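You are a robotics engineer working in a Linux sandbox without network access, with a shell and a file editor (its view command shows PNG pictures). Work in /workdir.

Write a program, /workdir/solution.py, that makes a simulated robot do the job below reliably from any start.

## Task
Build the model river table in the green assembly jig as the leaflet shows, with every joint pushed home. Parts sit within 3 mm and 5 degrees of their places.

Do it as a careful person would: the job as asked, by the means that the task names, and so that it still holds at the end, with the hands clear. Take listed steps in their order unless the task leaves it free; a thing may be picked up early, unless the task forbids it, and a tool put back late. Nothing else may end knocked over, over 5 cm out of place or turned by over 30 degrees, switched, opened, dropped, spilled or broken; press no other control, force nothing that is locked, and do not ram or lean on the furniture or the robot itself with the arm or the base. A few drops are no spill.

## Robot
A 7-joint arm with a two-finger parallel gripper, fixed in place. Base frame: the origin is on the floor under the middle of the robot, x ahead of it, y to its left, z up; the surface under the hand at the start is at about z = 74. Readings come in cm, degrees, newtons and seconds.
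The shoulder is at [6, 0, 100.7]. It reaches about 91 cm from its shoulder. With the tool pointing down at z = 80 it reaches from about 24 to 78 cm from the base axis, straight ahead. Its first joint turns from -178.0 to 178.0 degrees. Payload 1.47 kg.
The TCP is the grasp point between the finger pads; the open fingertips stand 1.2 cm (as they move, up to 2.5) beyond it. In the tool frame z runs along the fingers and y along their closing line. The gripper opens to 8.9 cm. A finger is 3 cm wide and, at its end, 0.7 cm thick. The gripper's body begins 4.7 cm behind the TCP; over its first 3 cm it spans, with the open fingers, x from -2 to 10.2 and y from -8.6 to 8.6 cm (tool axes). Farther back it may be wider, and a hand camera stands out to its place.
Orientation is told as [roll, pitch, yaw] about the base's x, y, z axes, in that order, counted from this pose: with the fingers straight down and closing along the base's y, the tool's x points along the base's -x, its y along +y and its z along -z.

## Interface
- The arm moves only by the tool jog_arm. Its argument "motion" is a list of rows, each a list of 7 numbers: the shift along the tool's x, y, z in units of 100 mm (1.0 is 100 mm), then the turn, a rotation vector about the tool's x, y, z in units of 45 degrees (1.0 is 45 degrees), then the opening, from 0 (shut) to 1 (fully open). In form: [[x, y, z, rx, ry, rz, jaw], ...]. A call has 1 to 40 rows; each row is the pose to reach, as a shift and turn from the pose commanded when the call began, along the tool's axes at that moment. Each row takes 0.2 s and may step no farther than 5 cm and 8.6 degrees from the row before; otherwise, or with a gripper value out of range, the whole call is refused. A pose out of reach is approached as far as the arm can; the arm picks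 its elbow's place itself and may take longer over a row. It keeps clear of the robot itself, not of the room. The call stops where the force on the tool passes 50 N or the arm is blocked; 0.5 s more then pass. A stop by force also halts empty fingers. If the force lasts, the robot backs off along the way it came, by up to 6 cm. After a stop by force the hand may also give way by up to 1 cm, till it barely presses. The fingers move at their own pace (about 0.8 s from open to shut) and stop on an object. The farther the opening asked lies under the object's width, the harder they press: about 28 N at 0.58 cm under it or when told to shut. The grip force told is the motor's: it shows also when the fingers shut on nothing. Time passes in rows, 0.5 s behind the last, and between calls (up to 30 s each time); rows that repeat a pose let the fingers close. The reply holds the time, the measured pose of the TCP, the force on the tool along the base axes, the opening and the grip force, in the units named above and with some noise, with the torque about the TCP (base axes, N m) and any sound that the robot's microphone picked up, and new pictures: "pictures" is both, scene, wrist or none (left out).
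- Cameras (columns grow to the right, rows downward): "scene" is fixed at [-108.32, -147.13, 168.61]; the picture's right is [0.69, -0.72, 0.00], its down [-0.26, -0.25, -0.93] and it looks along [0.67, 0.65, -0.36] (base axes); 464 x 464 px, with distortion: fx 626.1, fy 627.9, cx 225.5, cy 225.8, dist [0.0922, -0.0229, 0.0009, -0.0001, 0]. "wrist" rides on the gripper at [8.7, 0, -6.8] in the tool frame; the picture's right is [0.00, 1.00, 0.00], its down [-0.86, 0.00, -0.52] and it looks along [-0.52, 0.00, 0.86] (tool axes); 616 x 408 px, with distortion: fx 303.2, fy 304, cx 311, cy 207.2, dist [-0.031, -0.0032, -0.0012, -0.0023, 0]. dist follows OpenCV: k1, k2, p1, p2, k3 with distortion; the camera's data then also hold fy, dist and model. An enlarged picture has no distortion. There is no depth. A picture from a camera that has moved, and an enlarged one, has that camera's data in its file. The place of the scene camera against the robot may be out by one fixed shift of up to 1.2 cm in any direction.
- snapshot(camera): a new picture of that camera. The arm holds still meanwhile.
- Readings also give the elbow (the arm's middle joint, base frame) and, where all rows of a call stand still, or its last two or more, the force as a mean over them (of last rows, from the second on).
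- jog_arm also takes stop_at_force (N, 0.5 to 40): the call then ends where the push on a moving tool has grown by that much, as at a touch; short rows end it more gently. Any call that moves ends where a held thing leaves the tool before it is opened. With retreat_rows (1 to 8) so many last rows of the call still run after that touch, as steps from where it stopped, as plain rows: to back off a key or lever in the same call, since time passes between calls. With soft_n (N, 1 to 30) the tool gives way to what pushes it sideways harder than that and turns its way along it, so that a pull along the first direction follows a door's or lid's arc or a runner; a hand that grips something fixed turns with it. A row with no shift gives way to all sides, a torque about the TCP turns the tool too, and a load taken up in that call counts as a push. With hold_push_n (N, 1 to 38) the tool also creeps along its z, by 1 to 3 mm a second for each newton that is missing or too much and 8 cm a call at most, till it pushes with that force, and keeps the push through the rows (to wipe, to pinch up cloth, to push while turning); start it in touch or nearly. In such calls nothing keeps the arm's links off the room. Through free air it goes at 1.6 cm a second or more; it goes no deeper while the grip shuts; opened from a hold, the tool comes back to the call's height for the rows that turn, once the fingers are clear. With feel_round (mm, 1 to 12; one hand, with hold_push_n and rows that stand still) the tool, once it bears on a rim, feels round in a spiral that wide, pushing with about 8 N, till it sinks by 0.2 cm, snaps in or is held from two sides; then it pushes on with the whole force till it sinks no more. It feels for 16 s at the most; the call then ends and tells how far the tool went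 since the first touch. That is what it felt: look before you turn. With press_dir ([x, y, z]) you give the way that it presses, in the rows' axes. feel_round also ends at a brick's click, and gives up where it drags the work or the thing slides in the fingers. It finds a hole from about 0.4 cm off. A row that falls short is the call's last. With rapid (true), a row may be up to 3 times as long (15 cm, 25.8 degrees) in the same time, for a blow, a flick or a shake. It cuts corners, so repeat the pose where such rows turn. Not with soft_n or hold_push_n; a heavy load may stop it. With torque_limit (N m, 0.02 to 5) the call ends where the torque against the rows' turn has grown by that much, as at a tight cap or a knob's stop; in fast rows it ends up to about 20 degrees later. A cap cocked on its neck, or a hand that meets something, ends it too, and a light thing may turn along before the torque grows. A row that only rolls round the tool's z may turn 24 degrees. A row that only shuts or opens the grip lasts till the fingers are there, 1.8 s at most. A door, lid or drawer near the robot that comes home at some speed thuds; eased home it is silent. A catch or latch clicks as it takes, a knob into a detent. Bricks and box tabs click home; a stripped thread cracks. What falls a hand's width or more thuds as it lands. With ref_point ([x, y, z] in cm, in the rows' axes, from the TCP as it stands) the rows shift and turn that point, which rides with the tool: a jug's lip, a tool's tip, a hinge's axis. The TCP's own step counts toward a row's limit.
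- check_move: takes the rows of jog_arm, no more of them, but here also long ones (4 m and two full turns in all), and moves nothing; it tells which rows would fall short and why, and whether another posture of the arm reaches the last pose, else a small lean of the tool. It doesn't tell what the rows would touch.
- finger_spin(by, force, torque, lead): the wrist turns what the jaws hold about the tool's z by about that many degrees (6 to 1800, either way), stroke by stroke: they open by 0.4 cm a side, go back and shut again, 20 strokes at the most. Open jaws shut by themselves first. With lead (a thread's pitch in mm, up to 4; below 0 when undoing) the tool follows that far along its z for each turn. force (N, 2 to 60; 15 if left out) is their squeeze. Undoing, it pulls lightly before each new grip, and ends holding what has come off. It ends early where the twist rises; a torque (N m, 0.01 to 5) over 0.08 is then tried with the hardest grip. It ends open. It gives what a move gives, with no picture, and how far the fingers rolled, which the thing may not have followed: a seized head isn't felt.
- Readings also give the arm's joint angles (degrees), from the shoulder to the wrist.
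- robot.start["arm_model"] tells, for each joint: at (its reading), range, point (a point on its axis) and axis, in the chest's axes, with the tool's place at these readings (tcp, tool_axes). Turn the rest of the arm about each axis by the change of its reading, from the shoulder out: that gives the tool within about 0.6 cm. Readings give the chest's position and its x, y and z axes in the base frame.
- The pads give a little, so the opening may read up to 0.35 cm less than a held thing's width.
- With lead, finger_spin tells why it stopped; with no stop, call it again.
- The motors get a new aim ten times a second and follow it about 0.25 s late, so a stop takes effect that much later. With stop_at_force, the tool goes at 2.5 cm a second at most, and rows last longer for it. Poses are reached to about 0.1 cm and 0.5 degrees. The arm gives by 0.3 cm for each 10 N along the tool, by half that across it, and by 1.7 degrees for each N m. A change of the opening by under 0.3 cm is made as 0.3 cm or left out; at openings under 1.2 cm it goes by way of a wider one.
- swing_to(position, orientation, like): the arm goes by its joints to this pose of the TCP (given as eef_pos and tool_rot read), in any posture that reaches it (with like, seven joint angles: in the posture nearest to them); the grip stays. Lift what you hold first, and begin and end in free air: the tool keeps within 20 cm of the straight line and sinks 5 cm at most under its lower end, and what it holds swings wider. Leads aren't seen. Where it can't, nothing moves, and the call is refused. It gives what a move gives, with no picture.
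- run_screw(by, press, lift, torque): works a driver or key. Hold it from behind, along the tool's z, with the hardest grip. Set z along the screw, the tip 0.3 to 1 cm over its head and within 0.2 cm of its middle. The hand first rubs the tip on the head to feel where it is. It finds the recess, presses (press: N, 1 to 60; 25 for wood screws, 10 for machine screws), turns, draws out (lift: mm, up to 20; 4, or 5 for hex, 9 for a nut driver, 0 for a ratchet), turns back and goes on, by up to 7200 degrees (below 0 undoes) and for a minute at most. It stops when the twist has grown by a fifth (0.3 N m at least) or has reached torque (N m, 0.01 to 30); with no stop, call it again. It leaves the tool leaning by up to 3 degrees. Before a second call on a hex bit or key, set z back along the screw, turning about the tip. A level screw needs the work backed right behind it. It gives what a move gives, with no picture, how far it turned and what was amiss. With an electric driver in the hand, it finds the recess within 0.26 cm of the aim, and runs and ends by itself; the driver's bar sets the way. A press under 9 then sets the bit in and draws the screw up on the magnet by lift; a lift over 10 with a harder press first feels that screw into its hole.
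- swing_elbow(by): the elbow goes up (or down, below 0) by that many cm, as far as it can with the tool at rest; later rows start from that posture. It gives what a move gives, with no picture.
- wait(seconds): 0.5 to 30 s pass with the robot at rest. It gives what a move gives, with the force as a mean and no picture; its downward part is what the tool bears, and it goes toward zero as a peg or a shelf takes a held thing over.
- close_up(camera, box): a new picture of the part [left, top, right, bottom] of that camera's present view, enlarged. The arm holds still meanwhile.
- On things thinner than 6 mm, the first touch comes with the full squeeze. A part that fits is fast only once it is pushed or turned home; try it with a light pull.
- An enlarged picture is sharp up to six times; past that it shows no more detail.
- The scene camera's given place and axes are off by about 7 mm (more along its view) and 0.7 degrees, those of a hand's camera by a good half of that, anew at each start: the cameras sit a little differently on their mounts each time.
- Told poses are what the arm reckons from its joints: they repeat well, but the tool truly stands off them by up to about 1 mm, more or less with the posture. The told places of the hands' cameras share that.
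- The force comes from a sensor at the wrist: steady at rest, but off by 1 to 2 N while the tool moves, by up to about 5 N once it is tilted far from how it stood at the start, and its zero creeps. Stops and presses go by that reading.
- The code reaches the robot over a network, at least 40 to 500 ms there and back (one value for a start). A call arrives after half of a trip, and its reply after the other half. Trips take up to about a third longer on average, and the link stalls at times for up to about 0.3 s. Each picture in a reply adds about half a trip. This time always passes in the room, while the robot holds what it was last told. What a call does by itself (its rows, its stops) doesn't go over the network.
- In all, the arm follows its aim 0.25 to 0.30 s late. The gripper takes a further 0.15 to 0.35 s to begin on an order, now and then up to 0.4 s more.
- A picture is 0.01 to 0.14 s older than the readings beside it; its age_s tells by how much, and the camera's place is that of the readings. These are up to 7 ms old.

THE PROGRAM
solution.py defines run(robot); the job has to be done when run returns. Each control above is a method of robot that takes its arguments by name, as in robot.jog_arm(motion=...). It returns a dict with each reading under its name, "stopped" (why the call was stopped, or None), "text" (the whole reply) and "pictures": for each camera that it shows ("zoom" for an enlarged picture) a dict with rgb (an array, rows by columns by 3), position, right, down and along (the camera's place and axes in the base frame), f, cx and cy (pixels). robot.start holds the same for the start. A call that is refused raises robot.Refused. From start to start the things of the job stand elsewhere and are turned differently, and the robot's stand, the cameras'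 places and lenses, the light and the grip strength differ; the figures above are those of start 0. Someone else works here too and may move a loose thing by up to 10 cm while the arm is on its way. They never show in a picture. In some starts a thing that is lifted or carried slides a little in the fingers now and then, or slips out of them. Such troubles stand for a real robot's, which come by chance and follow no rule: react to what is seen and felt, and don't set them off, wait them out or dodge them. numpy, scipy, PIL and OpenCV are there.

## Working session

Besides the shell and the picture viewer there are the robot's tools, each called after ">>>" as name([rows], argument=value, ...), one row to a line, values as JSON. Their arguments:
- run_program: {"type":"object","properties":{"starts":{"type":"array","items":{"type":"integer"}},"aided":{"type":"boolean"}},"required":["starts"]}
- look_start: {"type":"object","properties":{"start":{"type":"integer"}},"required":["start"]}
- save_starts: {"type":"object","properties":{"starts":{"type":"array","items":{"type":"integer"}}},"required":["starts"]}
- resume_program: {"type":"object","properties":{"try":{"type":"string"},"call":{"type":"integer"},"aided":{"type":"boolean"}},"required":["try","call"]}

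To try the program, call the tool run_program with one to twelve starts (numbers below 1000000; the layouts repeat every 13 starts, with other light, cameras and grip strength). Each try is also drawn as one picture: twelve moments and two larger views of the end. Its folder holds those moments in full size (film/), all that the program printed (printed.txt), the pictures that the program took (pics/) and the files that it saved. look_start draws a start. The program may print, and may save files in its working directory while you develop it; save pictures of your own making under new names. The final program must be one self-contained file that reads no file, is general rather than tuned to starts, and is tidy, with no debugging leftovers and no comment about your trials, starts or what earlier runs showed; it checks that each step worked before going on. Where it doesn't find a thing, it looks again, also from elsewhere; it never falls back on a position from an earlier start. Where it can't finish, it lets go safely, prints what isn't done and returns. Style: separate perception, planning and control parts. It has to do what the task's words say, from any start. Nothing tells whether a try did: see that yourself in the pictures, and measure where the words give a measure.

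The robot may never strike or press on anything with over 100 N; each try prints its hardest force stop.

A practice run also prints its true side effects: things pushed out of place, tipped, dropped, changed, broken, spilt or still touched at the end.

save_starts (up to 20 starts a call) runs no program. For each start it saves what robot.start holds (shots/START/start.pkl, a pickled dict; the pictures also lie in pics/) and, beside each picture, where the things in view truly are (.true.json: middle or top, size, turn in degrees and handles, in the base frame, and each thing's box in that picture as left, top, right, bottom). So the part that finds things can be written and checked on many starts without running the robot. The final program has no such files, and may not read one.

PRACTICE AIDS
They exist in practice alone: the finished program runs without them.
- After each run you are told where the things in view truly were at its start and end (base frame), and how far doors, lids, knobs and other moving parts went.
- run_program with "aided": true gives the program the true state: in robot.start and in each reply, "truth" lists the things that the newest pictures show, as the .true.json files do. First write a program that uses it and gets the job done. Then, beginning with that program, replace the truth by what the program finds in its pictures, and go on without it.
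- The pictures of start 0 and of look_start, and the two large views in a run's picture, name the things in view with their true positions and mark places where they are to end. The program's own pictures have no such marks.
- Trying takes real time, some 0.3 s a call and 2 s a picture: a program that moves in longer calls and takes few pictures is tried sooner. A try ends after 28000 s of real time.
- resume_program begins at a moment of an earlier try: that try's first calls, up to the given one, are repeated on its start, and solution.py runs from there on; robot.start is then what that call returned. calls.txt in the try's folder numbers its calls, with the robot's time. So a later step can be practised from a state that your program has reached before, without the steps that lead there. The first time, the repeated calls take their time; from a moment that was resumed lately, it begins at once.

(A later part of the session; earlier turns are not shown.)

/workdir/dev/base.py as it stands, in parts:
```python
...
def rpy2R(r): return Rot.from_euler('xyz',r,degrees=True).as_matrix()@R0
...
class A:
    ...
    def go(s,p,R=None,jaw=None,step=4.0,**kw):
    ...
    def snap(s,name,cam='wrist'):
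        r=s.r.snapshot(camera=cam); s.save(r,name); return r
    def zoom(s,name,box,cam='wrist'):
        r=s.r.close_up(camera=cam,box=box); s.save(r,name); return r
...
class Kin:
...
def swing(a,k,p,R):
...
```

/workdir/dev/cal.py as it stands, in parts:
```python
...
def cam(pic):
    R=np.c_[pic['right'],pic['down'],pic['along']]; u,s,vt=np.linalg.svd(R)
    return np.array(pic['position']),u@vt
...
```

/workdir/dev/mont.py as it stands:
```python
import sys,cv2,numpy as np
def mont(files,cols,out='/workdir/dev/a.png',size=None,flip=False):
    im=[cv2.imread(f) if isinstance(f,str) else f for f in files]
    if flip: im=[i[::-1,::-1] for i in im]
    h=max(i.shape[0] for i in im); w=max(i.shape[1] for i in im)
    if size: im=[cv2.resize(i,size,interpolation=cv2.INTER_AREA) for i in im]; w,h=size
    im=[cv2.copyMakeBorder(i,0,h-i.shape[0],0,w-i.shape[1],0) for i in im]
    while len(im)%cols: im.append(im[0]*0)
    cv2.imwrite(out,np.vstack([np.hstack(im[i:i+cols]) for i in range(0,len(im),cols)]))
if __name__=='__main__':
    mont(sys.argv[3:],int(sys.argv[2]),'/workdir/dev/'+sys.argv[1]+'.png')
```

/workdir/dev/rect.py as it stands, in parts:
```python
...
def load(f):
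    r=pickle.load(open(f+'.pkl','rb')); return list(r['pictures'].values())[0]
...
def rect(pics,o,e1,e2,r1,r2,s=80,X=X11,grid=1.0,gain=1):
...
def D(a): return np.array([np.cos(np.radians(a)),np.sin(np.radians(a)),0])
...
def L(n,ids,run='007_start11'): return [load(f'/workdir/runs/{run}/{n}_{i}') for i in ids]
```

View /workdir/dev/a.png

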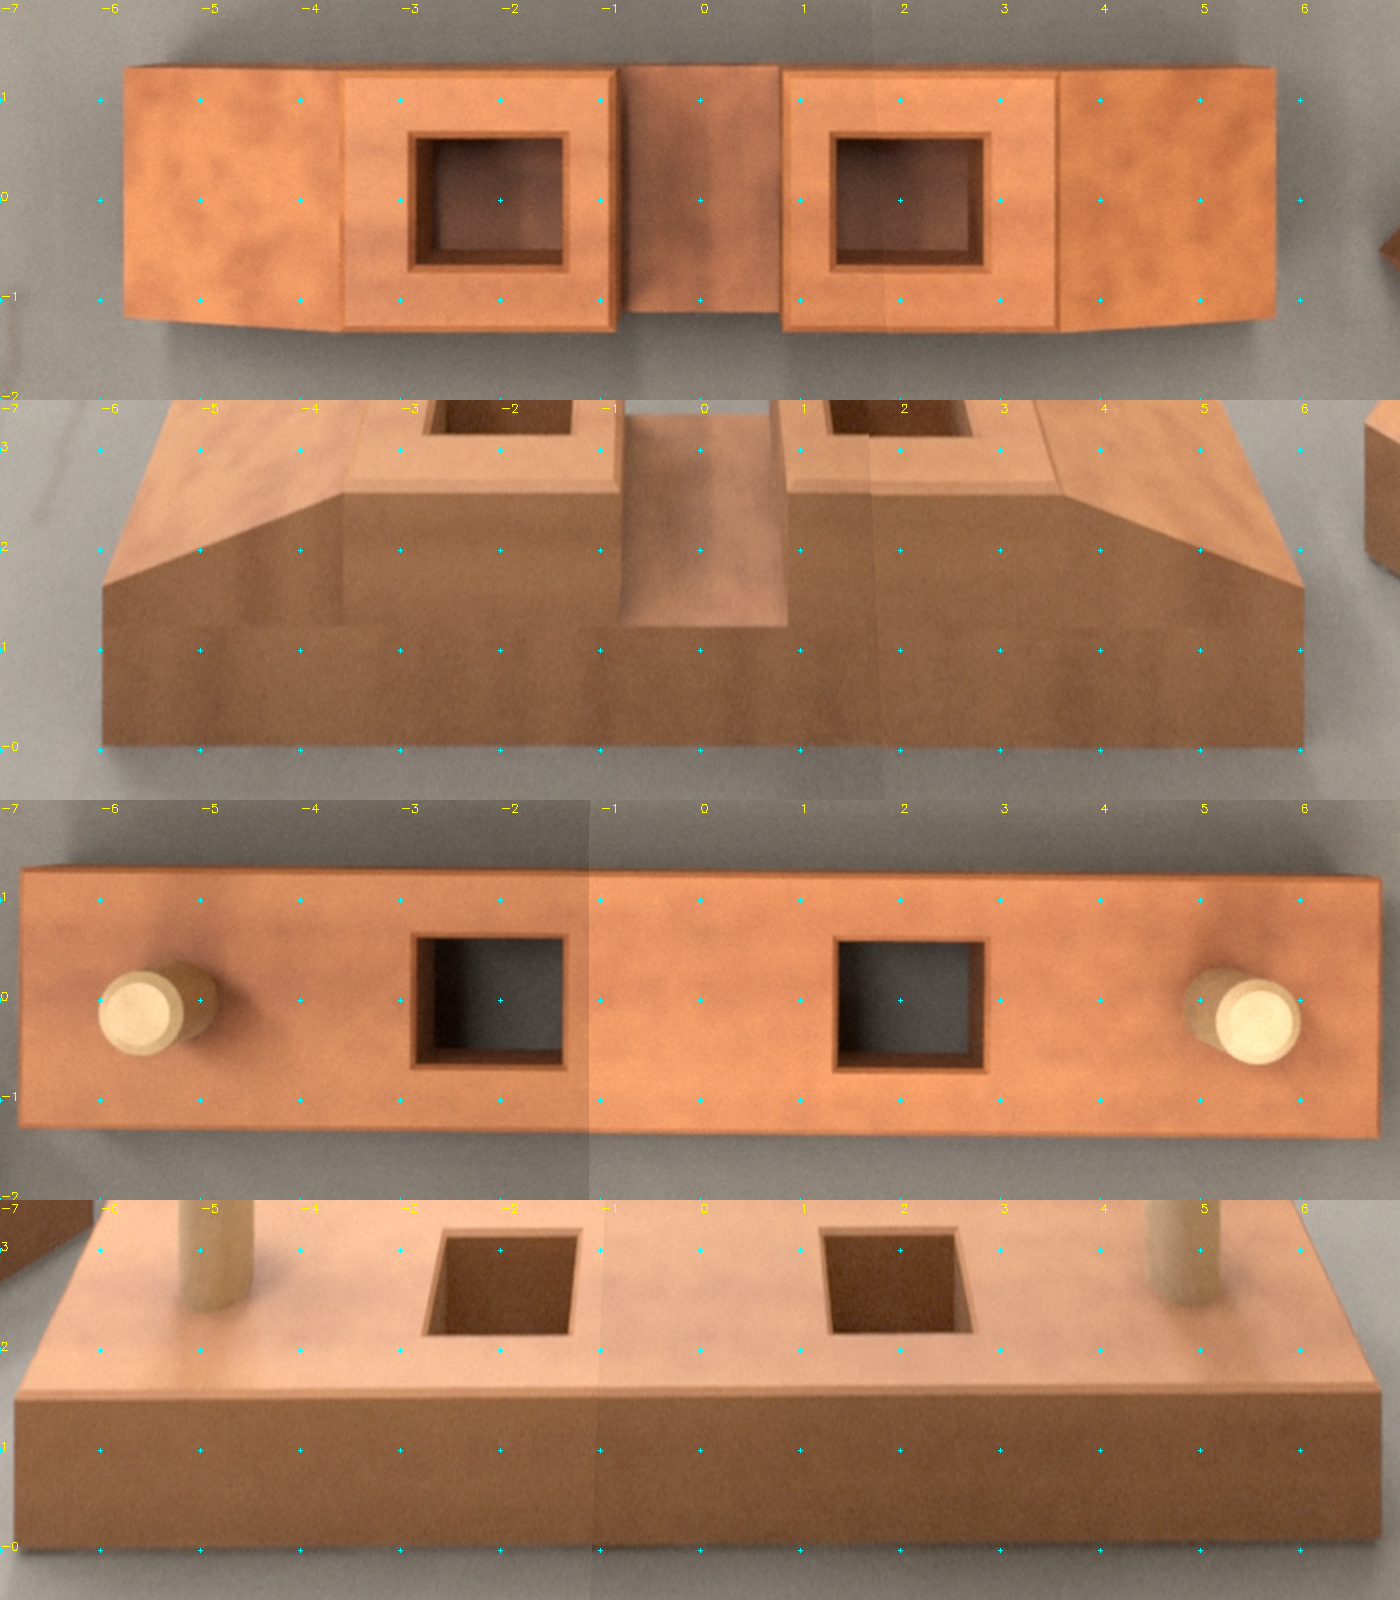

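```bash
cd /workdir/dev; python3 -c "
from rect import *
Lg=np.array([57.3,-19.8,74.8]);W=np.array([57.3,-32,74.8])
mont([rect(L('legS',(2,0,1)),Lg+.6*D(90),D(0),Z,(-5.5,5.5),(0,12),70,gain=1.3),
rect(L('wedS',(0,)),W+.35*D(0),D(90),Z,(-4.5,4.5),(0,7),85,gain=1.5)],2)
mont([rect(L('legT',(0,1)),Lg+11.35*Z,D(0),D(90),(-5.5,5.5),(-7,2),60),L('legT',(3,))[0]['rgb'][...,::-1],L('legT',(2,))[0]['rgb'][...,::-1],L('wedS',(1,))[0]['rgb'][...,::-1]],2,'b.png')
"
```

```text
(no output)
```

View /workdir/dev/a.png

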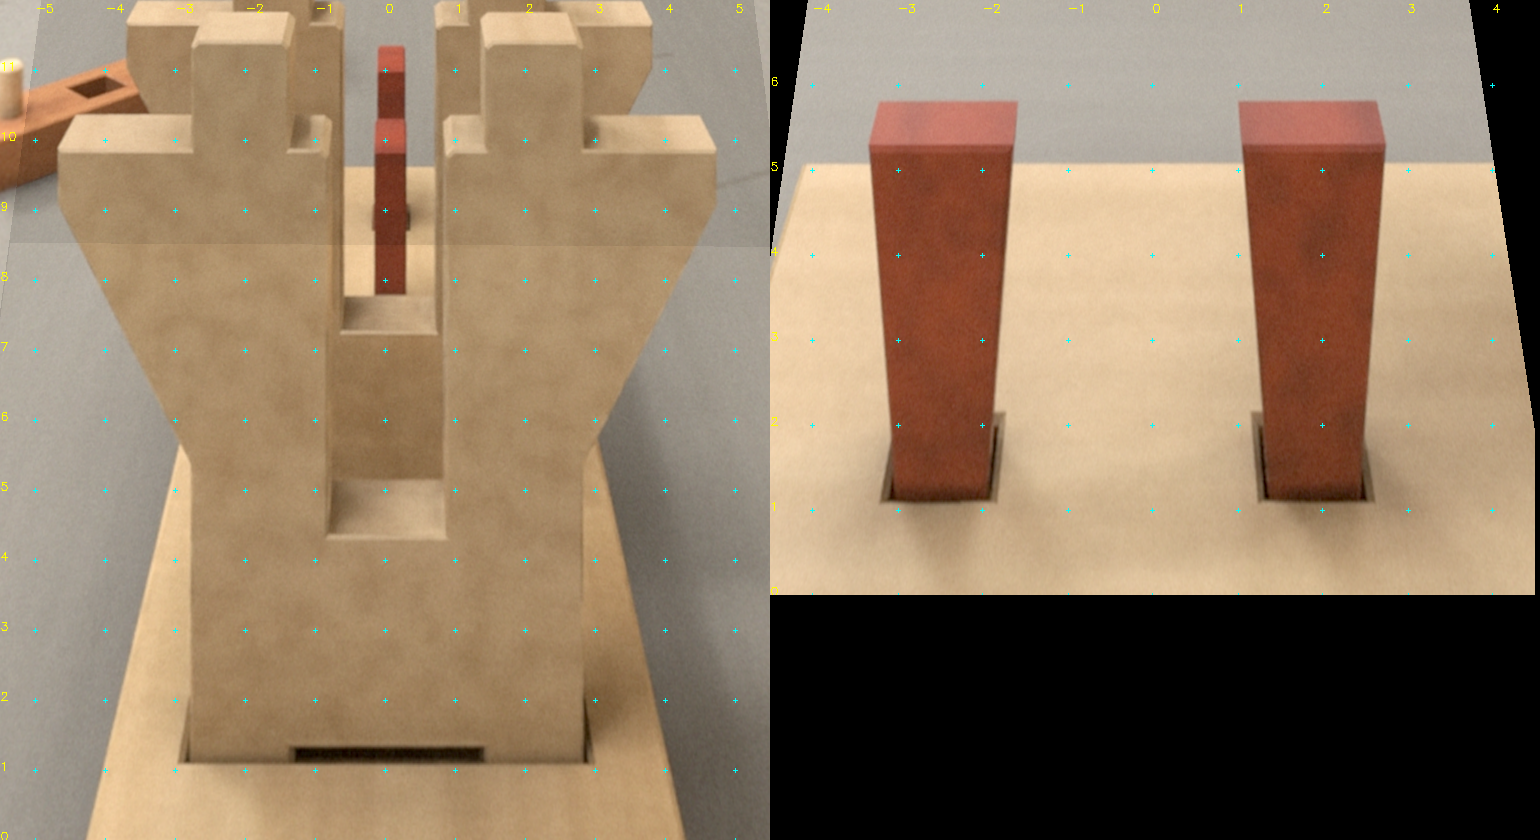

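View /workdir/dev/b.png

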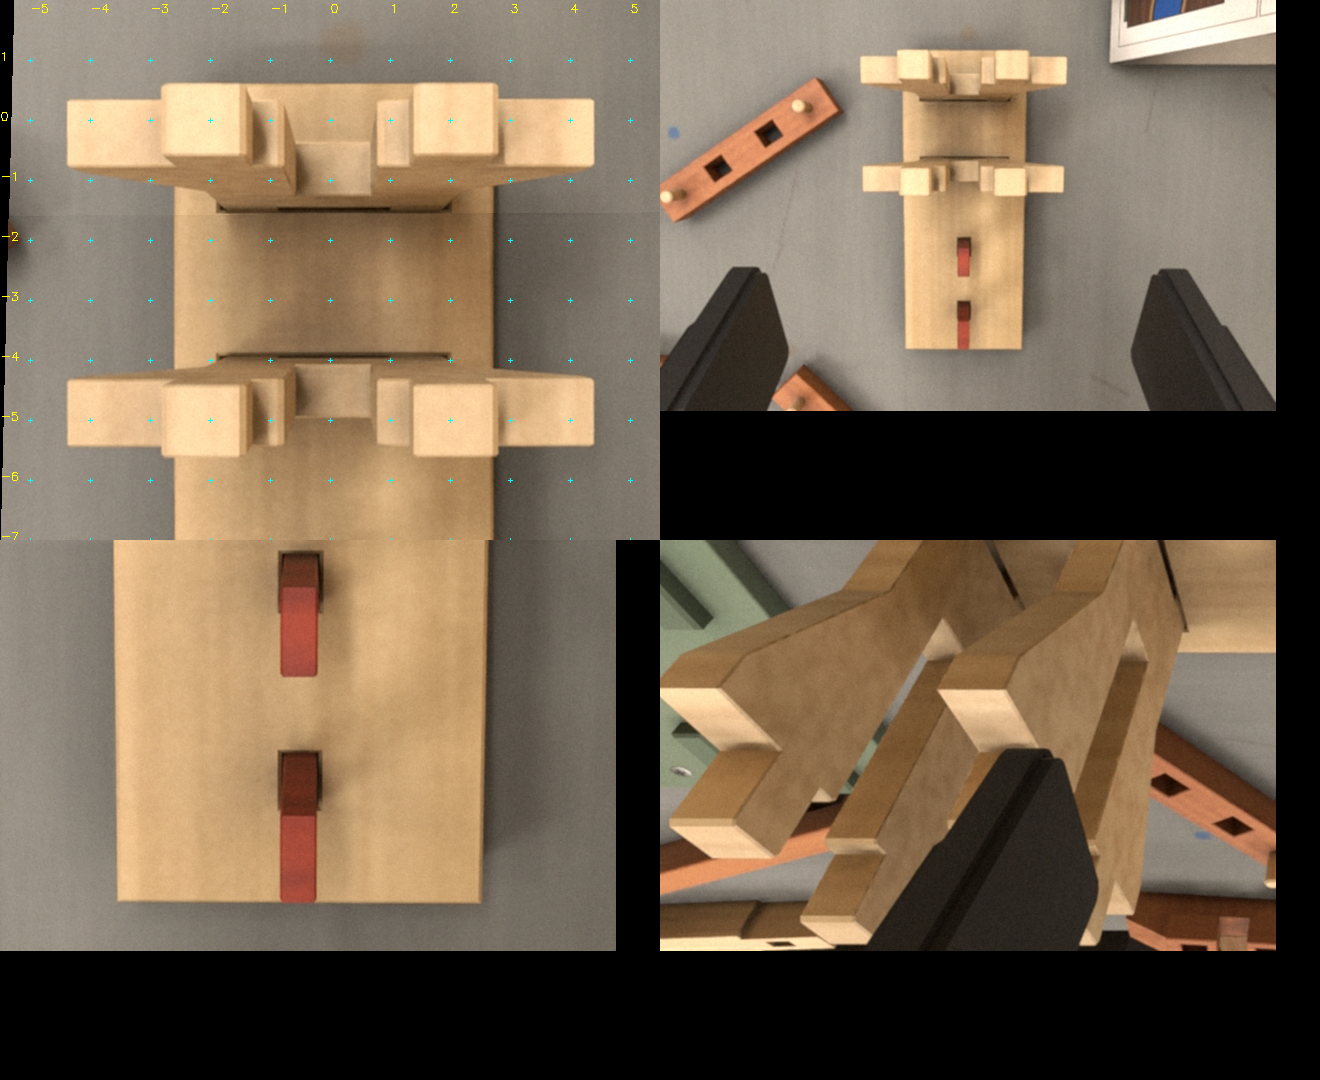

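```bash
cd /workdir/dev; python3 -c "
from rect import *
Rr=np.array([36.3,3.0,74]);S=np.array([27.1,13.6,74]);J=np.array([50.82,3.22,75])
def two(p,o,e1,e2,r,r2,**k): return np.hstack([rect(p,o,e1,e2,(-r[1],-r[0]),r2,100,**k),rect(p,o,e1,e2,r,r2,100,**k)])
mont([two(L('railS',(2,0,1)),Rr+.8*D(23),D(-67),Z,(6,13),(-.3,2.5),gain=1.5),
two(L('railT',(0,1)),Rr+2*Z,D(-67),D(23),(6,13),(-1.4,1.4)),
two(L('strS',(2,0,1)),S+1.2*D(6),D(96),Z,(7,14),(-.3,2.5),gain=1.3),
two(L('strT',(0,1)),S+2.2*Z,D(96),D(186),(7,14),(-1.4,1.4))],1)
mont([np.vstack([two(L('jigT',range(4)),J+.45*Z,D(90),D(180),(6,13),r,gain=1.3) for r in ((2,8),(-8,-2))])],1,'b.png')
"
```

```text
(no output)
```

View /workdir/dev/a.png

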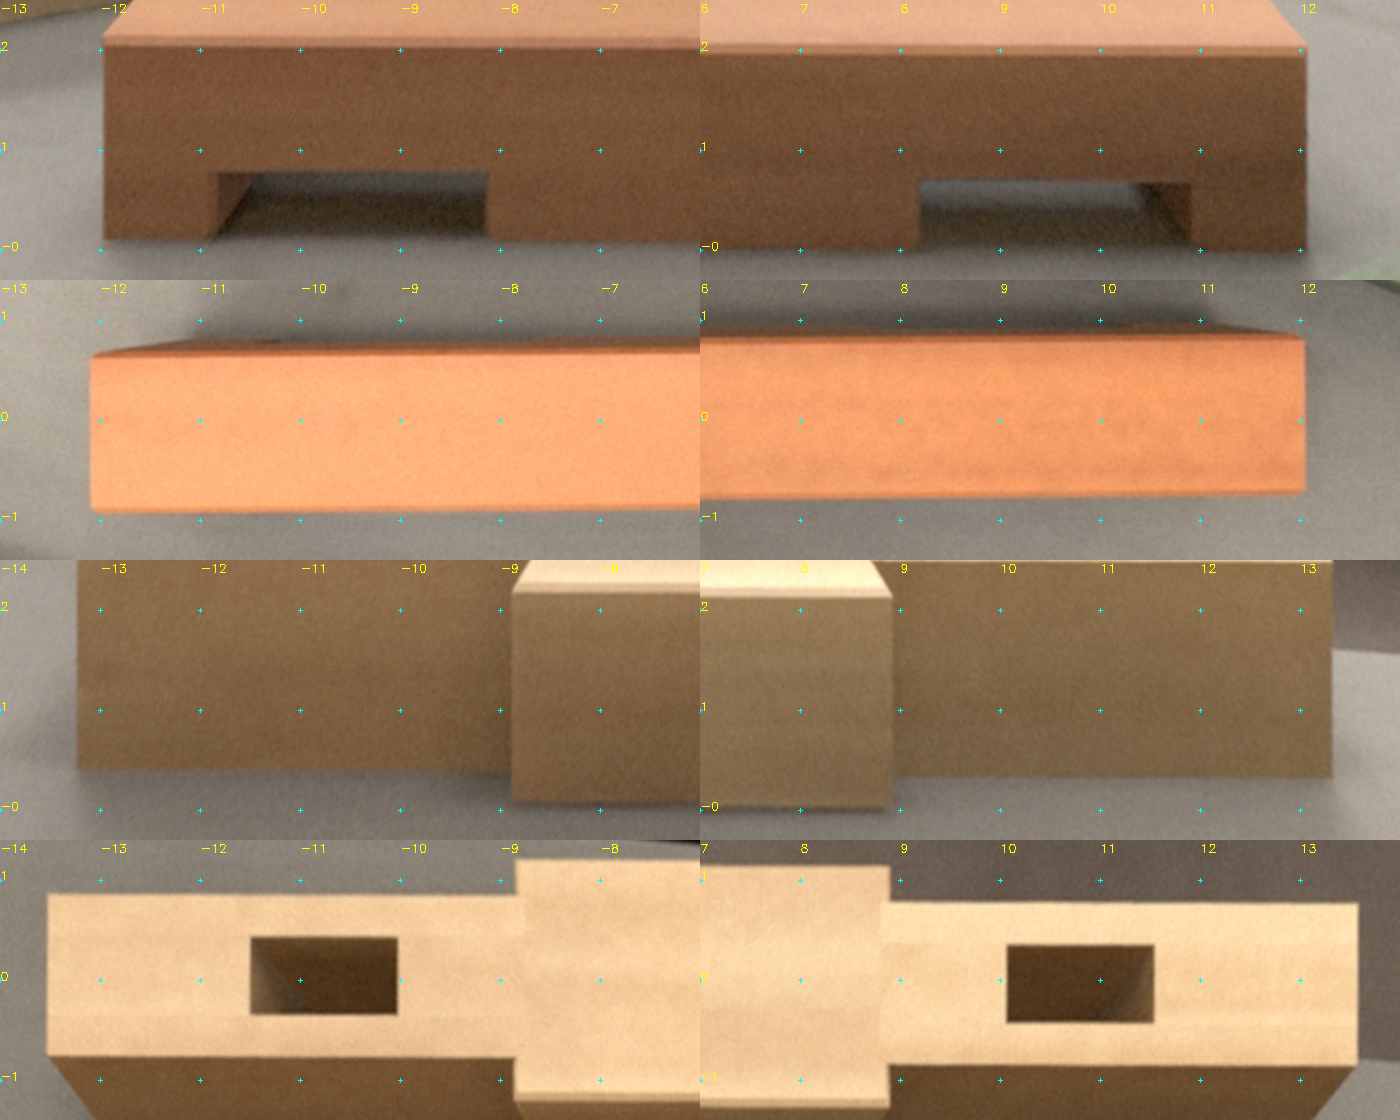

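View /workdir/dev/b.png

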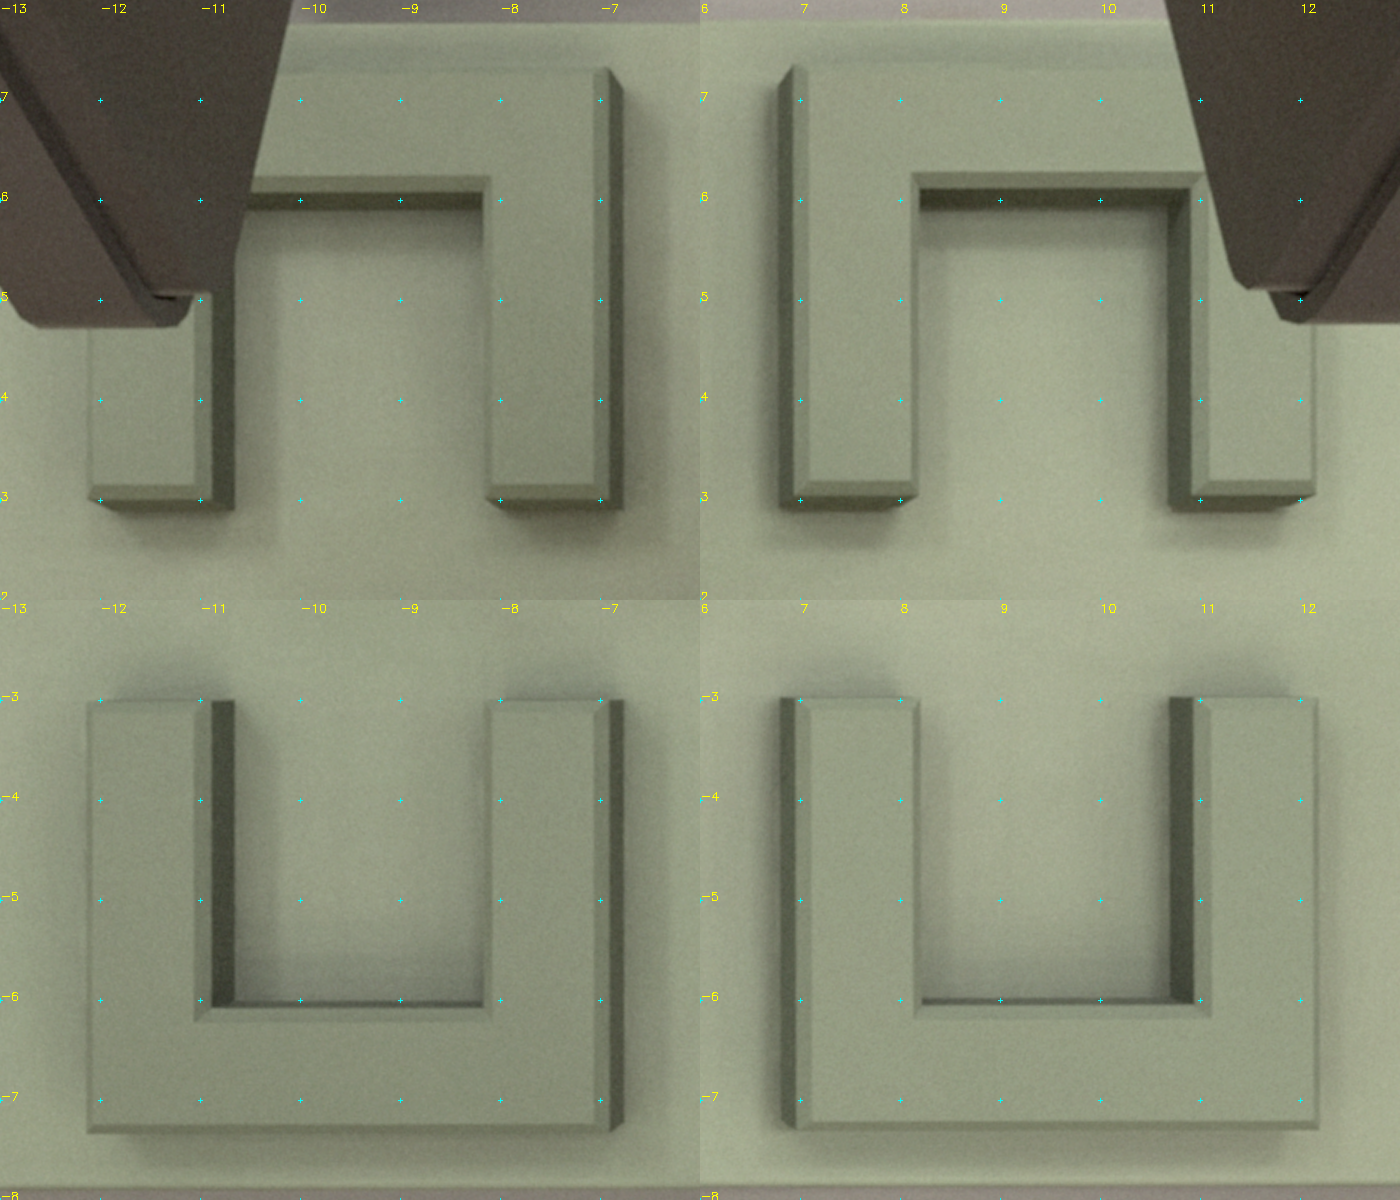

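```bash
cd /workdir/dev; python3 -c "
from rect import *
o=[]
for n,W in (('wal0',[48.3,25.2]),('riv',[48.3,34.7]),('wal1',[48.3,43.2])):
    o.append(rect(L(n,range(3)),np.r_[W,75.6],D(0),D(90),(-15.5,15.5),(-3.7,3.7),50,gain=1.2))
o.append(rect(L('walS',range(6)),np.r_[48.3,25.2,75.6],D(0),D(90),(-15.5,15.5),(-5,2.4),50,gain=1.5))
mont(o,1)
"
```

```text
(no output)
```

View /workdir/dev/a.png

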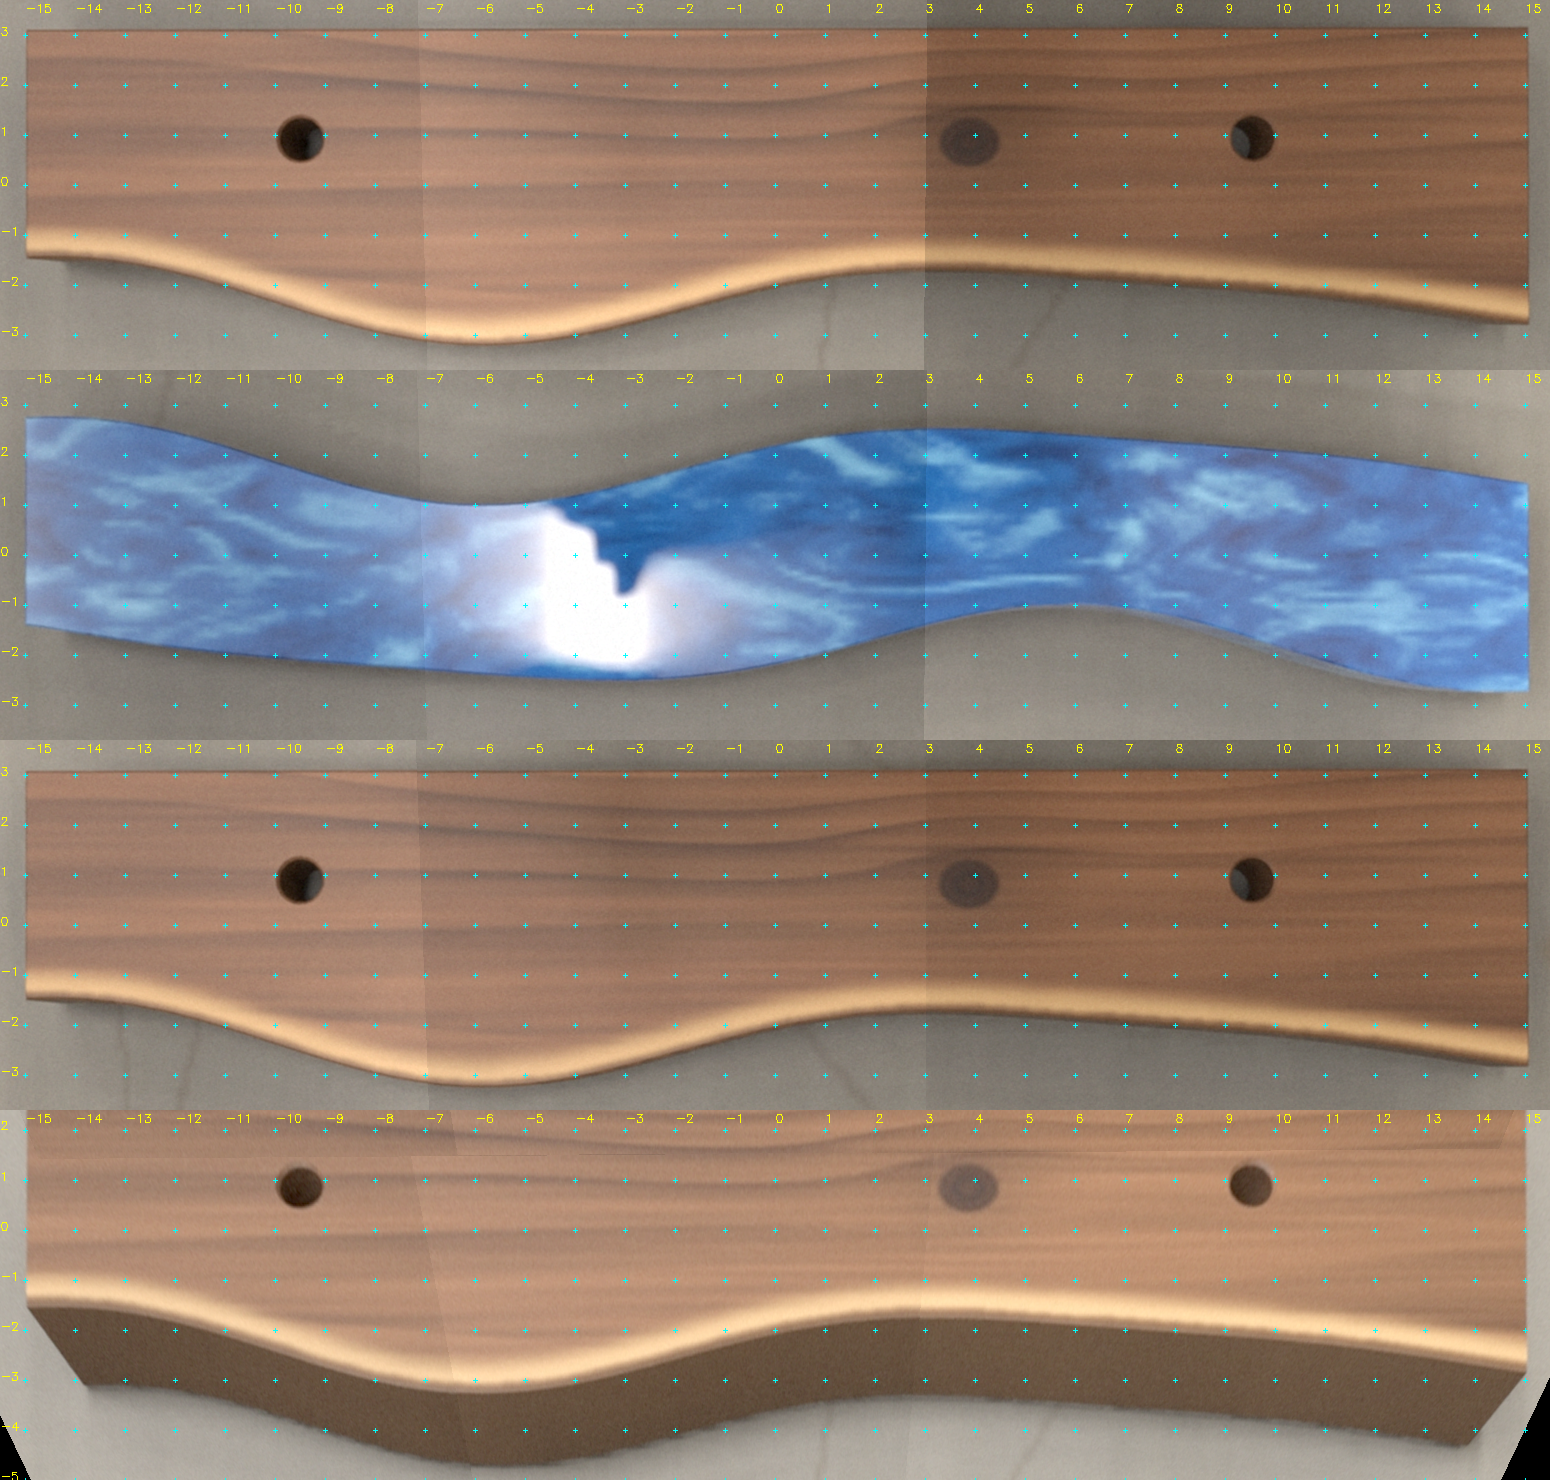

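```bash
cd /workdir; python3 - <<'E'
import sys; sys.path.insert(0,'dev')
from cal import *
Ps=[];Rs=[]
for s in range(13):
    d=pickle.load(open(f'shots/{s}/start.pkl','rb')); p,R=cam(d['pictures']['wrist']); Rt=rpy2R(d['tool_rot'])
    Ps.append(Rt.T@(p-d['eef_pos'])); Rs.append(Rot.from_matrix(Rt.T@R).as_euler('xyz',degrees=True))
print(np.mean(Ps,0),np.std(Ps,0),np.mean(Rs,0),np.std(Rs,0))
E
cat dev/base.py > solution.py; cat >> solution.py <<'E'
MR=Rot.from_euler('xyz',[-31.13,0,90],degrees=True).as_matrix()
def meas(r):
    w=r['pictures']['wrist']; R=np.c_[w['right'],w['down'],w['along']]; u,s,vt=np.linalg.svd(R)
    return np.array(r['eef_pos']),u@vt@MR.T
def fine(a,p,R,n=4):
    for i in range(n):
        r=a.r.jog_arm(motion=[[0,0,0,0,0,0,a.jaw]],pictures='wrist') if i==0 else r
        pm,Rm=meas(r); dp=np.array(p)-pm; dr=Rot.from_matrix(R@Rm.T).as_rotvec(degrees=True)
        print('   err',dp.round(3),dr.round(3))
        if i==n-1: break
        r=a.r.jog_arm(motion=[[*(R.T@dp/10),*(R.T@dr/45),a.jaw]]*2,pictures='wrist')
def run(robot):
    a=A(robot); k=Kin(robot.start)
    R=rpy2R([0,0,178]); swing(a,k,[36.17,-40.1,95],R)
    for j in (1,.75,.5,.3,.15,0):
        r=a.go(a.p,jaw=j); r=a.go(a.p,jaw=j); print(j,r['finger_gap'],r['gripper_force']); a.snap(f'g{j}')
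    a.go([36.17,-40.1,82],R,jaw=0.6); fine(a,a.p,R)
    a.go([36.17,-40.1,76.9],R); fine(a,a.p,R)
    r=a.go(a.p,jaw=0); print(r['text'])
    r=a.go([36.17,-40.1,84],R); print(r['text'])
    a.snap('held'); a.zoom('heldz',[160,0,460,200])
    a.go([36.17,-40.1,92],R)
    R=rpy2R([0,0,180.08])
    a.go([50.833,-6.28,92],R)
    a.go([50.833,-6.28,79],R); fine(a,a.p,R); a.snap('hover')
    for i in range(6):
        r=robot.jog_arm(motion=[[0,0,.025,0,0,0,0]],stop_at_force=15,pictures='wrist'); print(r['eef_pos'],r['contact_force'],r['wrist_torque'],r['stopped'],Rot.from_matrix(R@meas(r)[1].T).as_rotvec(degrees=True).round(2))
        if r['stopped']: break
    print(r['text'])
    r=robot.jog_arm(motion=[[0,0,0,0,0,0,0]]*8,hold_push_n=25); print(r['text'])
    r=robot.jog_arm(motion=[[0,0,0,0,0,0,0]]*3); print(r['text'])
    r=robot.jog_arm(motion=[[0,0,-.01*i,0,0,0,0] for i in range(1,12)],stop_at_force=35); print(r['text'])
    a.snap('end')
E
```

```text
[ 8.64937440e+00 -2.04721016e-03 -6.76191264e+00] [0.01773863 0.0187336  0.0201368 ] [-3.11374254e+01  5.84833384e-03  8.99959971e+01] [0.05329523 0.05642995 0.05871658]
```

>>> run_program(starts=[11])

```text
start 11: the program ran to its end; ended at 53 s after 51 calls; force stops 0; side effects: trestle foot0 is still touched; picture: runs/008_start11/film.png
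truly, at the start (base frame, cm): table foot middle [36.2, -40.1, 75.3], turned 88.0 degrees; table leg middle [57.3, -19.8, 80.5], turned -90.0 degrees; tusk wedge middle [57.3, -30.1, 77.4], turned -90.0 degrees; top bearer middle [42.6, -23.8, 75.6], turned 124.0 degrees; walnut top half middle [48.3, 25.2, 74.8], turned 0.0 degrees; table foot middle [28.5, -23.2, 75.3], turned 173.0 degrees; table leg middle [57.3, -24.8, 80.5], turned -90.0 degrees; tusk wedge middle [57.3, -34.5, 77.4], turned -90.0 degrees; top bearer middle [49.4, -45.1, 75.6], turned -135.0 degrees; walnut top half middle [48.3, 43.2, 74.8], turned 0.0 degrees; foot rail middle [36.3, 3.0, 75.0], turned -67.0 degrees; slotted stretcher middle [27.1, 13.6, 75.1], turned 96.0 degrees; resin river middle [48.3, 34.7, 74.8], turned 0.0 degrees; slotted block middle [57.3, -27.3, 75.0], turned -90.0 degrees; leaflet middle [76.7, 3.2, 87.3], turned -90.0 degrees
truly, at the end (base frame, cm): table foot middle [50.8, -6.3, 76.2], turned 90.0 degrees; table leg middle [57.3, -19.8, 80.5], turned -90.0 degrees; tusk wedge middle [57.3, -30.1, 77.4], turned -90.0 degrees; top bearer middle [42.6, -23.8, 75.6], turned 124.0 degrees; walnut top half middle [48.3, 25.2, 74.8], turned 0.0 degrees; table foot middle [28.5, -23.2, 75.3], turned 173.0 degrees; table leg middle [57.3, -24.8, 80.5], turned -90.0 degrees; tusk wedge middle [57.3, -34.5, 77.4], turned -90.0 degrees; top bearer middle [49.4, -45.1, 75.6], turned -135.0 degrees; walnut top half middle [48.3, 43.2, 74.8], turned 0.0 degrees; foot rail middle [36.3, 3.0, 75.0], turned -67.0 degrees; slotted stretcher middle [27.1, 13.6, 75.1], turned 96.0 degrees; resin river middle [48.3, 34.7, 74.8], turned 0.0 degrees; slotted block middle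 [57.3, -27.3, 75.0], turned -90.0 degrees; leaflet middle [76.7, 3.2, 87.3], turned -90.0 degrees
  err [ 0.073 -0.11   0.21 ] [ 0.24  -0.032 -0.132]
   err [-0.037  0.11   0.01 ] [ 0.241  0.002 -0.139]
   err [ 0.013 -0.03  -0.01 ] [-0.468 -0.1   -0.146]
   err [ 0.023 -0.05   0.01 ] [ 0.247 -0.013  0.381]
[50.86, -6.23, 78.76] [0.1, 0.2, -0.6] [-0.02, 0.02, 0.0] None [ 0.25 -0.04  0.36]
[50.84, -6.24, 78.5] [-0.1, 0.0, -0.6] [0.0, -0.02, 0.0] None [ 0.23 -0.06  0.36]
[50.82, -6.26, 78.28] [-0.1, -0.8, -0.3] [-0.02, -0.01, 0.06] None [ 0.26 -0.06  0.29]
[50.83, -6.29, 78.0] [-0.2, -0.3, -0.4] [-0.02, -0.04, 0.03] None [ 0.25 -0.03  0.29]
[50.82, -6.28, 77.76] [-0.1, -0.3, -0.5] [0.0, -0.01, 0.02] None [ 0.26 -0.04  0.32]
[50.86, -6.28, 77.71] [-1.8, 0.2, 4.1] [0.06, 0.1, 0.02] None [ 0.17 -0.18  0.33]
time_s: 46.8
eef_pos: [50.86, -6.28, 77.71]
tool_rot: [0.2, -0.2, 179.7]
contact_force: [-1.8, 0.2, 4.1]
wrist_torque: [0.06, 0.1, 0.02]
finger_gap: 2.6
gripper_force: 28.5
joint angles: [-24.5, 16.7, 16.2, 132.1, -8.9, 32.3, -1.1]
elbow: [18.7, -4.2, 127.3]
joints allow a turn about the tool's z of: [220.0, -210.0]
chest position: [0.02, 0.02, 100.69]
chest axes: [[1.0, 0.0, 0.0001], [0.0, 1.0, 0.0], [-0.0001, 0.0, 1.0]]
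time_s: 49.0
eef_pos: [50.99, -6.29, 77.47]
tool_rot: [0.3, 0.3, 179.8]
contact_force: [-8.9, 1.6, 23.5]
mean force: [-8.61, 1.13, 21.45]
wrist_torque: [0.05, 0.16, 0.04]
finger_gap: 2.6
gripper_force: 28.3
joint angles: [-24.3, 17.2, 16.0, 132.1, -9.4, 31.5, -0.9]
elbow: [18.89, -4.21, 127.2]
joints allow a turn about the tool's z of: [220.0, -210.0]
chest position: [-0.02, 0.03, 100.69]
chest axes: [[1.0, 0.0, 0.0006], [0.0, 1.0, -0.0001], [-0.0006, 0.0001, 1.0]]
time_s: 50.2
eef_pos: [50.99, -6.3, 77.47]
tool_rot: [0.3, 0.3, 179.9]
contact_force: [-8.8, 1.2, 23.4]
mean force: [-8.86, 1.4, 23.44]
wrist_torque: [0.09, 0.15, 0.07]
finger_gap: 2.6
gripper_force: 27.5
joint angles: [-24.3, 17.2, 16.0, 132.1, -9.4, 31.4, -0.9]
elbow: [18.89, -4.21, 127.2]
joints allow a turn about the tool's z of: [220.0, -210.0]
chest position: [-0.02, 0.03, 100.69]
chest axes: [[1.0, 0.0, 0.0006], [0.0, 1.0, -0.0001], [-0.0006, 0.0001, 1.0]]
time_s: 53.0
eef_pos: [50.9, -6.27, 77.48]
tool_rot: [0.2, 0.3, 179.6]
contact_force: [0.8, -0.8, 1.9]
wrist_torque: [0.0, -0.15, 0.01]
finger_gap: 2.6
gripper_force: 27.6
joint angles: [-24.3, 16.9, 15.9, 132.4, -9.2, 31.4, -0.8]
elbow: [18.7, -4.19, 127.31]
joints allow a turn about the tool's z of: [220.0, -210.0]
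chest position: [0.03, 0.02, 100.69]
chest axes: [[1.0, 0.0, 0.0], [0.0, 1.0, 0.0], [0.0, 0.0, 1.0]]
```

```bash
cd /workdir; cat $(ls -d runs/*/ | tail -1)printed.txt | grep -v -e '^chest' -e '^elbow' -e '^joint'
```

```text
swing [ 36.17 -40.1   95.  ] [  0.   0. 178.] [-53.   7.   0. 111.   0.  62. -51.] 0.0 -> [36.18, -40.14, 95.05] [-0.1, 0.2, 178.1] [-54.3, 7.0, 1.1, 111.4, 0.1, 61.6, -51.2] None 4.2
go [ 36.17 -40.1   95.  ] [  0.   0. 178.] -> [36.16, -40.13, 95.03] [-0.1, 0.2, 178.0] [-54.3, 6.9, 1.2, 111.5, 0.1, 61.5, -51.1] [-0.1, 0.1, -0.1]
go [ 36.17 -40.1   95.  ] [  0.   0. 178.] -> [36.17, -40.13, 95.03] [-0.1, 0.2, 178.0] [-54.3, 6.9, 1.2, 111.5, 0.1, 61.5, -51.1] [0.1, 0.0, 0.0]
1 8.89 0.0
go [ 36.17 -40.1   95.  ] [  0.   0. 178.] -> [36.17, -40.13, 95.03] [-0.1, 0.2, 178.0] [-54.3, 6.9, 1.2, 111.5, 0.1, 61.5, -51.1] [0.0, 0.0, 0.1]
go [ 36.17 -40.1   95.  ] [  0.   0. 178.] -> [36.17, -40.13, 95.03] [-0.1, 0.2, 178.0] [-54.3, 6.9, 1.2, 111.5, 0.1, 61.5, -51.1] [-0.2, 0.0, 0.0]
0.75 6.69 0.1
go [ 36.17 -40.1   95.  ] [  0.   0. 178.] -> [36.17, -40.13, 95.03] [-0.1, 0.2, 178.0] [-54.3, 6.9, 1.2, 111.5, 0.1, 61.5, -51.1] [-0.1, 0.0, 0.1]
go [ 36.17 -40.1   95.  ] [  0.   0. 178.] -> [36.16, -40.13, 95.03] [-0.1, 0.2, 178.0] [-54.3, 6.9, 1.2, 111.5, 0.1, 61.5, -51.1] [-0.2, 0.0, 0.1]
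0.5 4.49 0.1
go [ 36.17 -40.1   95.  ] [  0.   0. 178.] -> [36.17, -40.13, 95.03] [-0.1, 0.2, 178.0] [-54.3, 6.9, 1.2, 111.5, 0.1, 61.5, -51.1] [-0.2, 0.1, 0.2]
go [ 36.17 -40.1   95.  ] [  0.   0. 178.] -> [36.16, -40.13, 95.03] [-0.1, 0.2, 178.0] [-54.3, 6.9, 1.2, 111.5, 0.1, 61.5, -51.1] [0.0, 0.1, 0.1]
0.3 2.68 0.1
go [ 36.17 -40.1   95.  ] [  0.   0. 178.] -> [36.17, -40.13, 95.03] [-0.1, 0.2, 178.0] [-54.3, 6.9, 1.2, 111.5, 0.1, 61.5, -51.1] [0.0, 0.3, 0.1]
go [ 36.17 -40.1   95.  ] [  0.   0. 178.] -> [36.17, -40.13, 95.03] [-0.1, 0.2, 178.0] [-54.3, 6.9, 1.2, 111.5, 0.1, 61.5, -51.1] [0.0, 0.1, 0.0]
0.15 1.28 0.0
go [ 36.17 -40.1   95.  ] [  0.   0. 178.] -> [36.17, -40.13, 95.03] [-0.1, 0.2, 178.0] [-54.3, 6.9, 1.2, 111.5, 0.1, 61.5, -51.1] [-0.2, -0.2, -0.1]
go [ 36.17 -40.1   95.  ] [  0.   0. 178.] -> [36.17, -40.13, 95.03] [-0.1, 0.2, 178.0] [-54.3, 6.9, 1.2, 111.5, 0.1, 61.5, -51.1] [0.0, 0.0, 0.1]
0 0.0 22.6
go [ 36.17 -40.1   82.  ] [  0.   0. 178.] -> [36.17, -40.1, 81.97] [-0.1, -0.1, 177.9] [-53.3, 17.9, 0.3, 120.2, -0.1, 42.1, -50.9] [-0.1, 0.2, 0.1]
   err [0. 0. 0.] [-0.085 -0.049  0.025]
   err [0.   0.   0.01] [-0.089 -0.055  0.023]
   err [0. 0. 0.] [-0.088 -0.053  0.025]
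   err [0.01 0.   0.  ] [0.251 0.33  0.03 ]
go [ 36.17 -40.1   76.9 ] [  0.   0. 178.] -> [36.21, -40.14, 76.89] [0.2, 0.3, 177.9] [-53.2, 23.9, 0.1, 121.5, 0.2, 34.2, -51.2] [-0.1, 0.0, -0.1]
   err [-0.04  0.05 -0.02] [0.23  0.33  0.026]
   err [ 0.04 -0.01 -0.03] [-0.098 -0.051  0.034]
   err [ 0.04 -0.01 -0.02] [-0.098 -0.048  0.034]
   err [-0.04  0.03  0.06] [-0.078 -0.051  0.029]
go [ 36.17 -40.1   76.9 ] [  0.   0. 178.] -> [36.24, -40.1, 76.81] [0.1, -0.2, 177.9] [-52.8, 24.2, -0.1, 121.1, -0.2, 34.7, -50.6] [-0.2, -0.2, 0.0]
time_s: 31.1
eef_pos: [36.24, -40.1, 76.81]
tool_rot: [0.1, -0.2, 177.9]
contact_force: [-0.2, -0.2, 0.0]
mean force: [-0.09, -0.04, -0.03]
wrist_torque: [0.02, -0.01, 0.01]
finger_gap: 2.6
gripper_force: 28.5
go [ 36.17 -40.1   84.  ] [  0.   0. 178.] -> [36.23, -40.04, 83.97] [0.1, -0.2, 177.9] [-52.5, 15.7, -0.4, 119.5, -0.1, 44.8, -50.8] [0.1, -0.1, -0.6]
time_s: 32.3
eef_pos: [36.23, -40.04, 83.97]
tool_rot: [0.1, -0.2, 177.9]
contact_force: [0.1, -0.1, -0.6]
wrist_torque: [0.02, 0.02, 0.0]
finger_gap: 2.6
gripper_force: 28.0
go [ 36.17 -40.1   92.  ] [  0.   0. 178.] -> [36.27, -39.99, 91.95] [0.1, -0.2, 177.9] [-52.0, 8.8, -0.9, 114.3, -0.1, 57.0, -50.7] [0.1, 0.0, -0.4]
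go [50.83 -6.28 92.  ] [   0.     0.  -179.9] -> [50.83, -6.11, 91.77] [0.2, 0.0, -179.8] [-27.0, 0.0, 19.4, 125.4, -0.3, 54.6, -7.7] [0.0, -0.3, -0.4]
go [50.83 -6.28 79.  ] [   0.     0.  -179.9] -> [50.73, -6.17, 78.75] [0.2, 0.0, -179.8] [-24.9, 14.9, 16.9, 132.4, -8.1, 33.6, -2.0] [-0.1, -0.1, -0.6]
   err [ 0.073 -0.11   0.21 ] [ 0.24  -0.032 -0.132]
   err [-0.037  0.11   0.01 ] [ 0.241  0.002 -0.139]
   err [ 0.013 -0.03  -0.01 ] [-0.468 -0.1   -0.146]
   err [ 0.023 -0.05   0.01 ] [ 0.247 -0.013  0.381]
[50.86, -6.23, 78.76] [0.1, 0.2, -0.6] [-0.02, 0.02, 0.0] None [ 0.25 -0.04  0.36]
[50.84, -6.24, 78.5] [-0.1, 0.0, -0.6] [0.0, -0.02, 0.0] None [ 0.23 -0.06  0.36]
[50.82, -6.26, 78.28] [-0.1, -0.8, -0.3] [-0.02, -0.01, 0.06] None [ 0.26 -0.06  0.29]
[50.83, -6.29, 78.0] [-0.2, -0.3, -0.4] [-0.02, -0.04, 0.03] None [ 0.25 -0.03  0.29]
[50.82, -6.28, 77.76] [-0.1, -0.3, -0.5] [0.0, -0.01, 0.02] None [ 0.26 -0.04  0.32]
[50.86, -6.28, 77.71] [-1.8, 0.2, 4.1] [0.06, 0.1, 0.02] None [ 0.17 -0.18  0.33]
time_s: 46.8
eef_pos: [50.86, -6.28, 77.71]
tool_rot: [0.2, -0.2, 179.7]
contact_force: [-1.8, 0.2, 4.1]
wrist_torque: [0.06, 0.1, 0.02]
finger_gap: 2.6
gripper_force: 28.5
time_s: 49.0
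eef_pos: [50.99, -6.29, 77.47]
tool_rot: [0.3, 0.3, 179.8]
contact_force: [-8.9, 1.6, 23.5]
mean force: [-8.61, 1.13, 21.45]
wrist_torque: [0.05, 0.16, 0.04]
finger_gap: 2.6
gripper_force: 28.3
time_s: 50.2
eef_pos: [50.99, -6.3, 77.47]
tool_rot: [0.3, 0.3, 179.9]
contact_force: [-8.8, 1.2, 23.4]
mean force: [-8.86, 1.4, 23.44]
wrist_torque: [0.09, 0.15, 0.07]
finger_gap: 2.6
gripper_force: 27.5
time_s: 53.0
eef_pos: [50.9, -6.27, 77.48]
tool_rot: [0.2, 0.3, 179.6]
contact_force: [0.8, -0.8, 1.9]
wrist_torque: [0.0, -0.15, 0.01]
finger_gap: 2.6
gripper_force: 27.6
```

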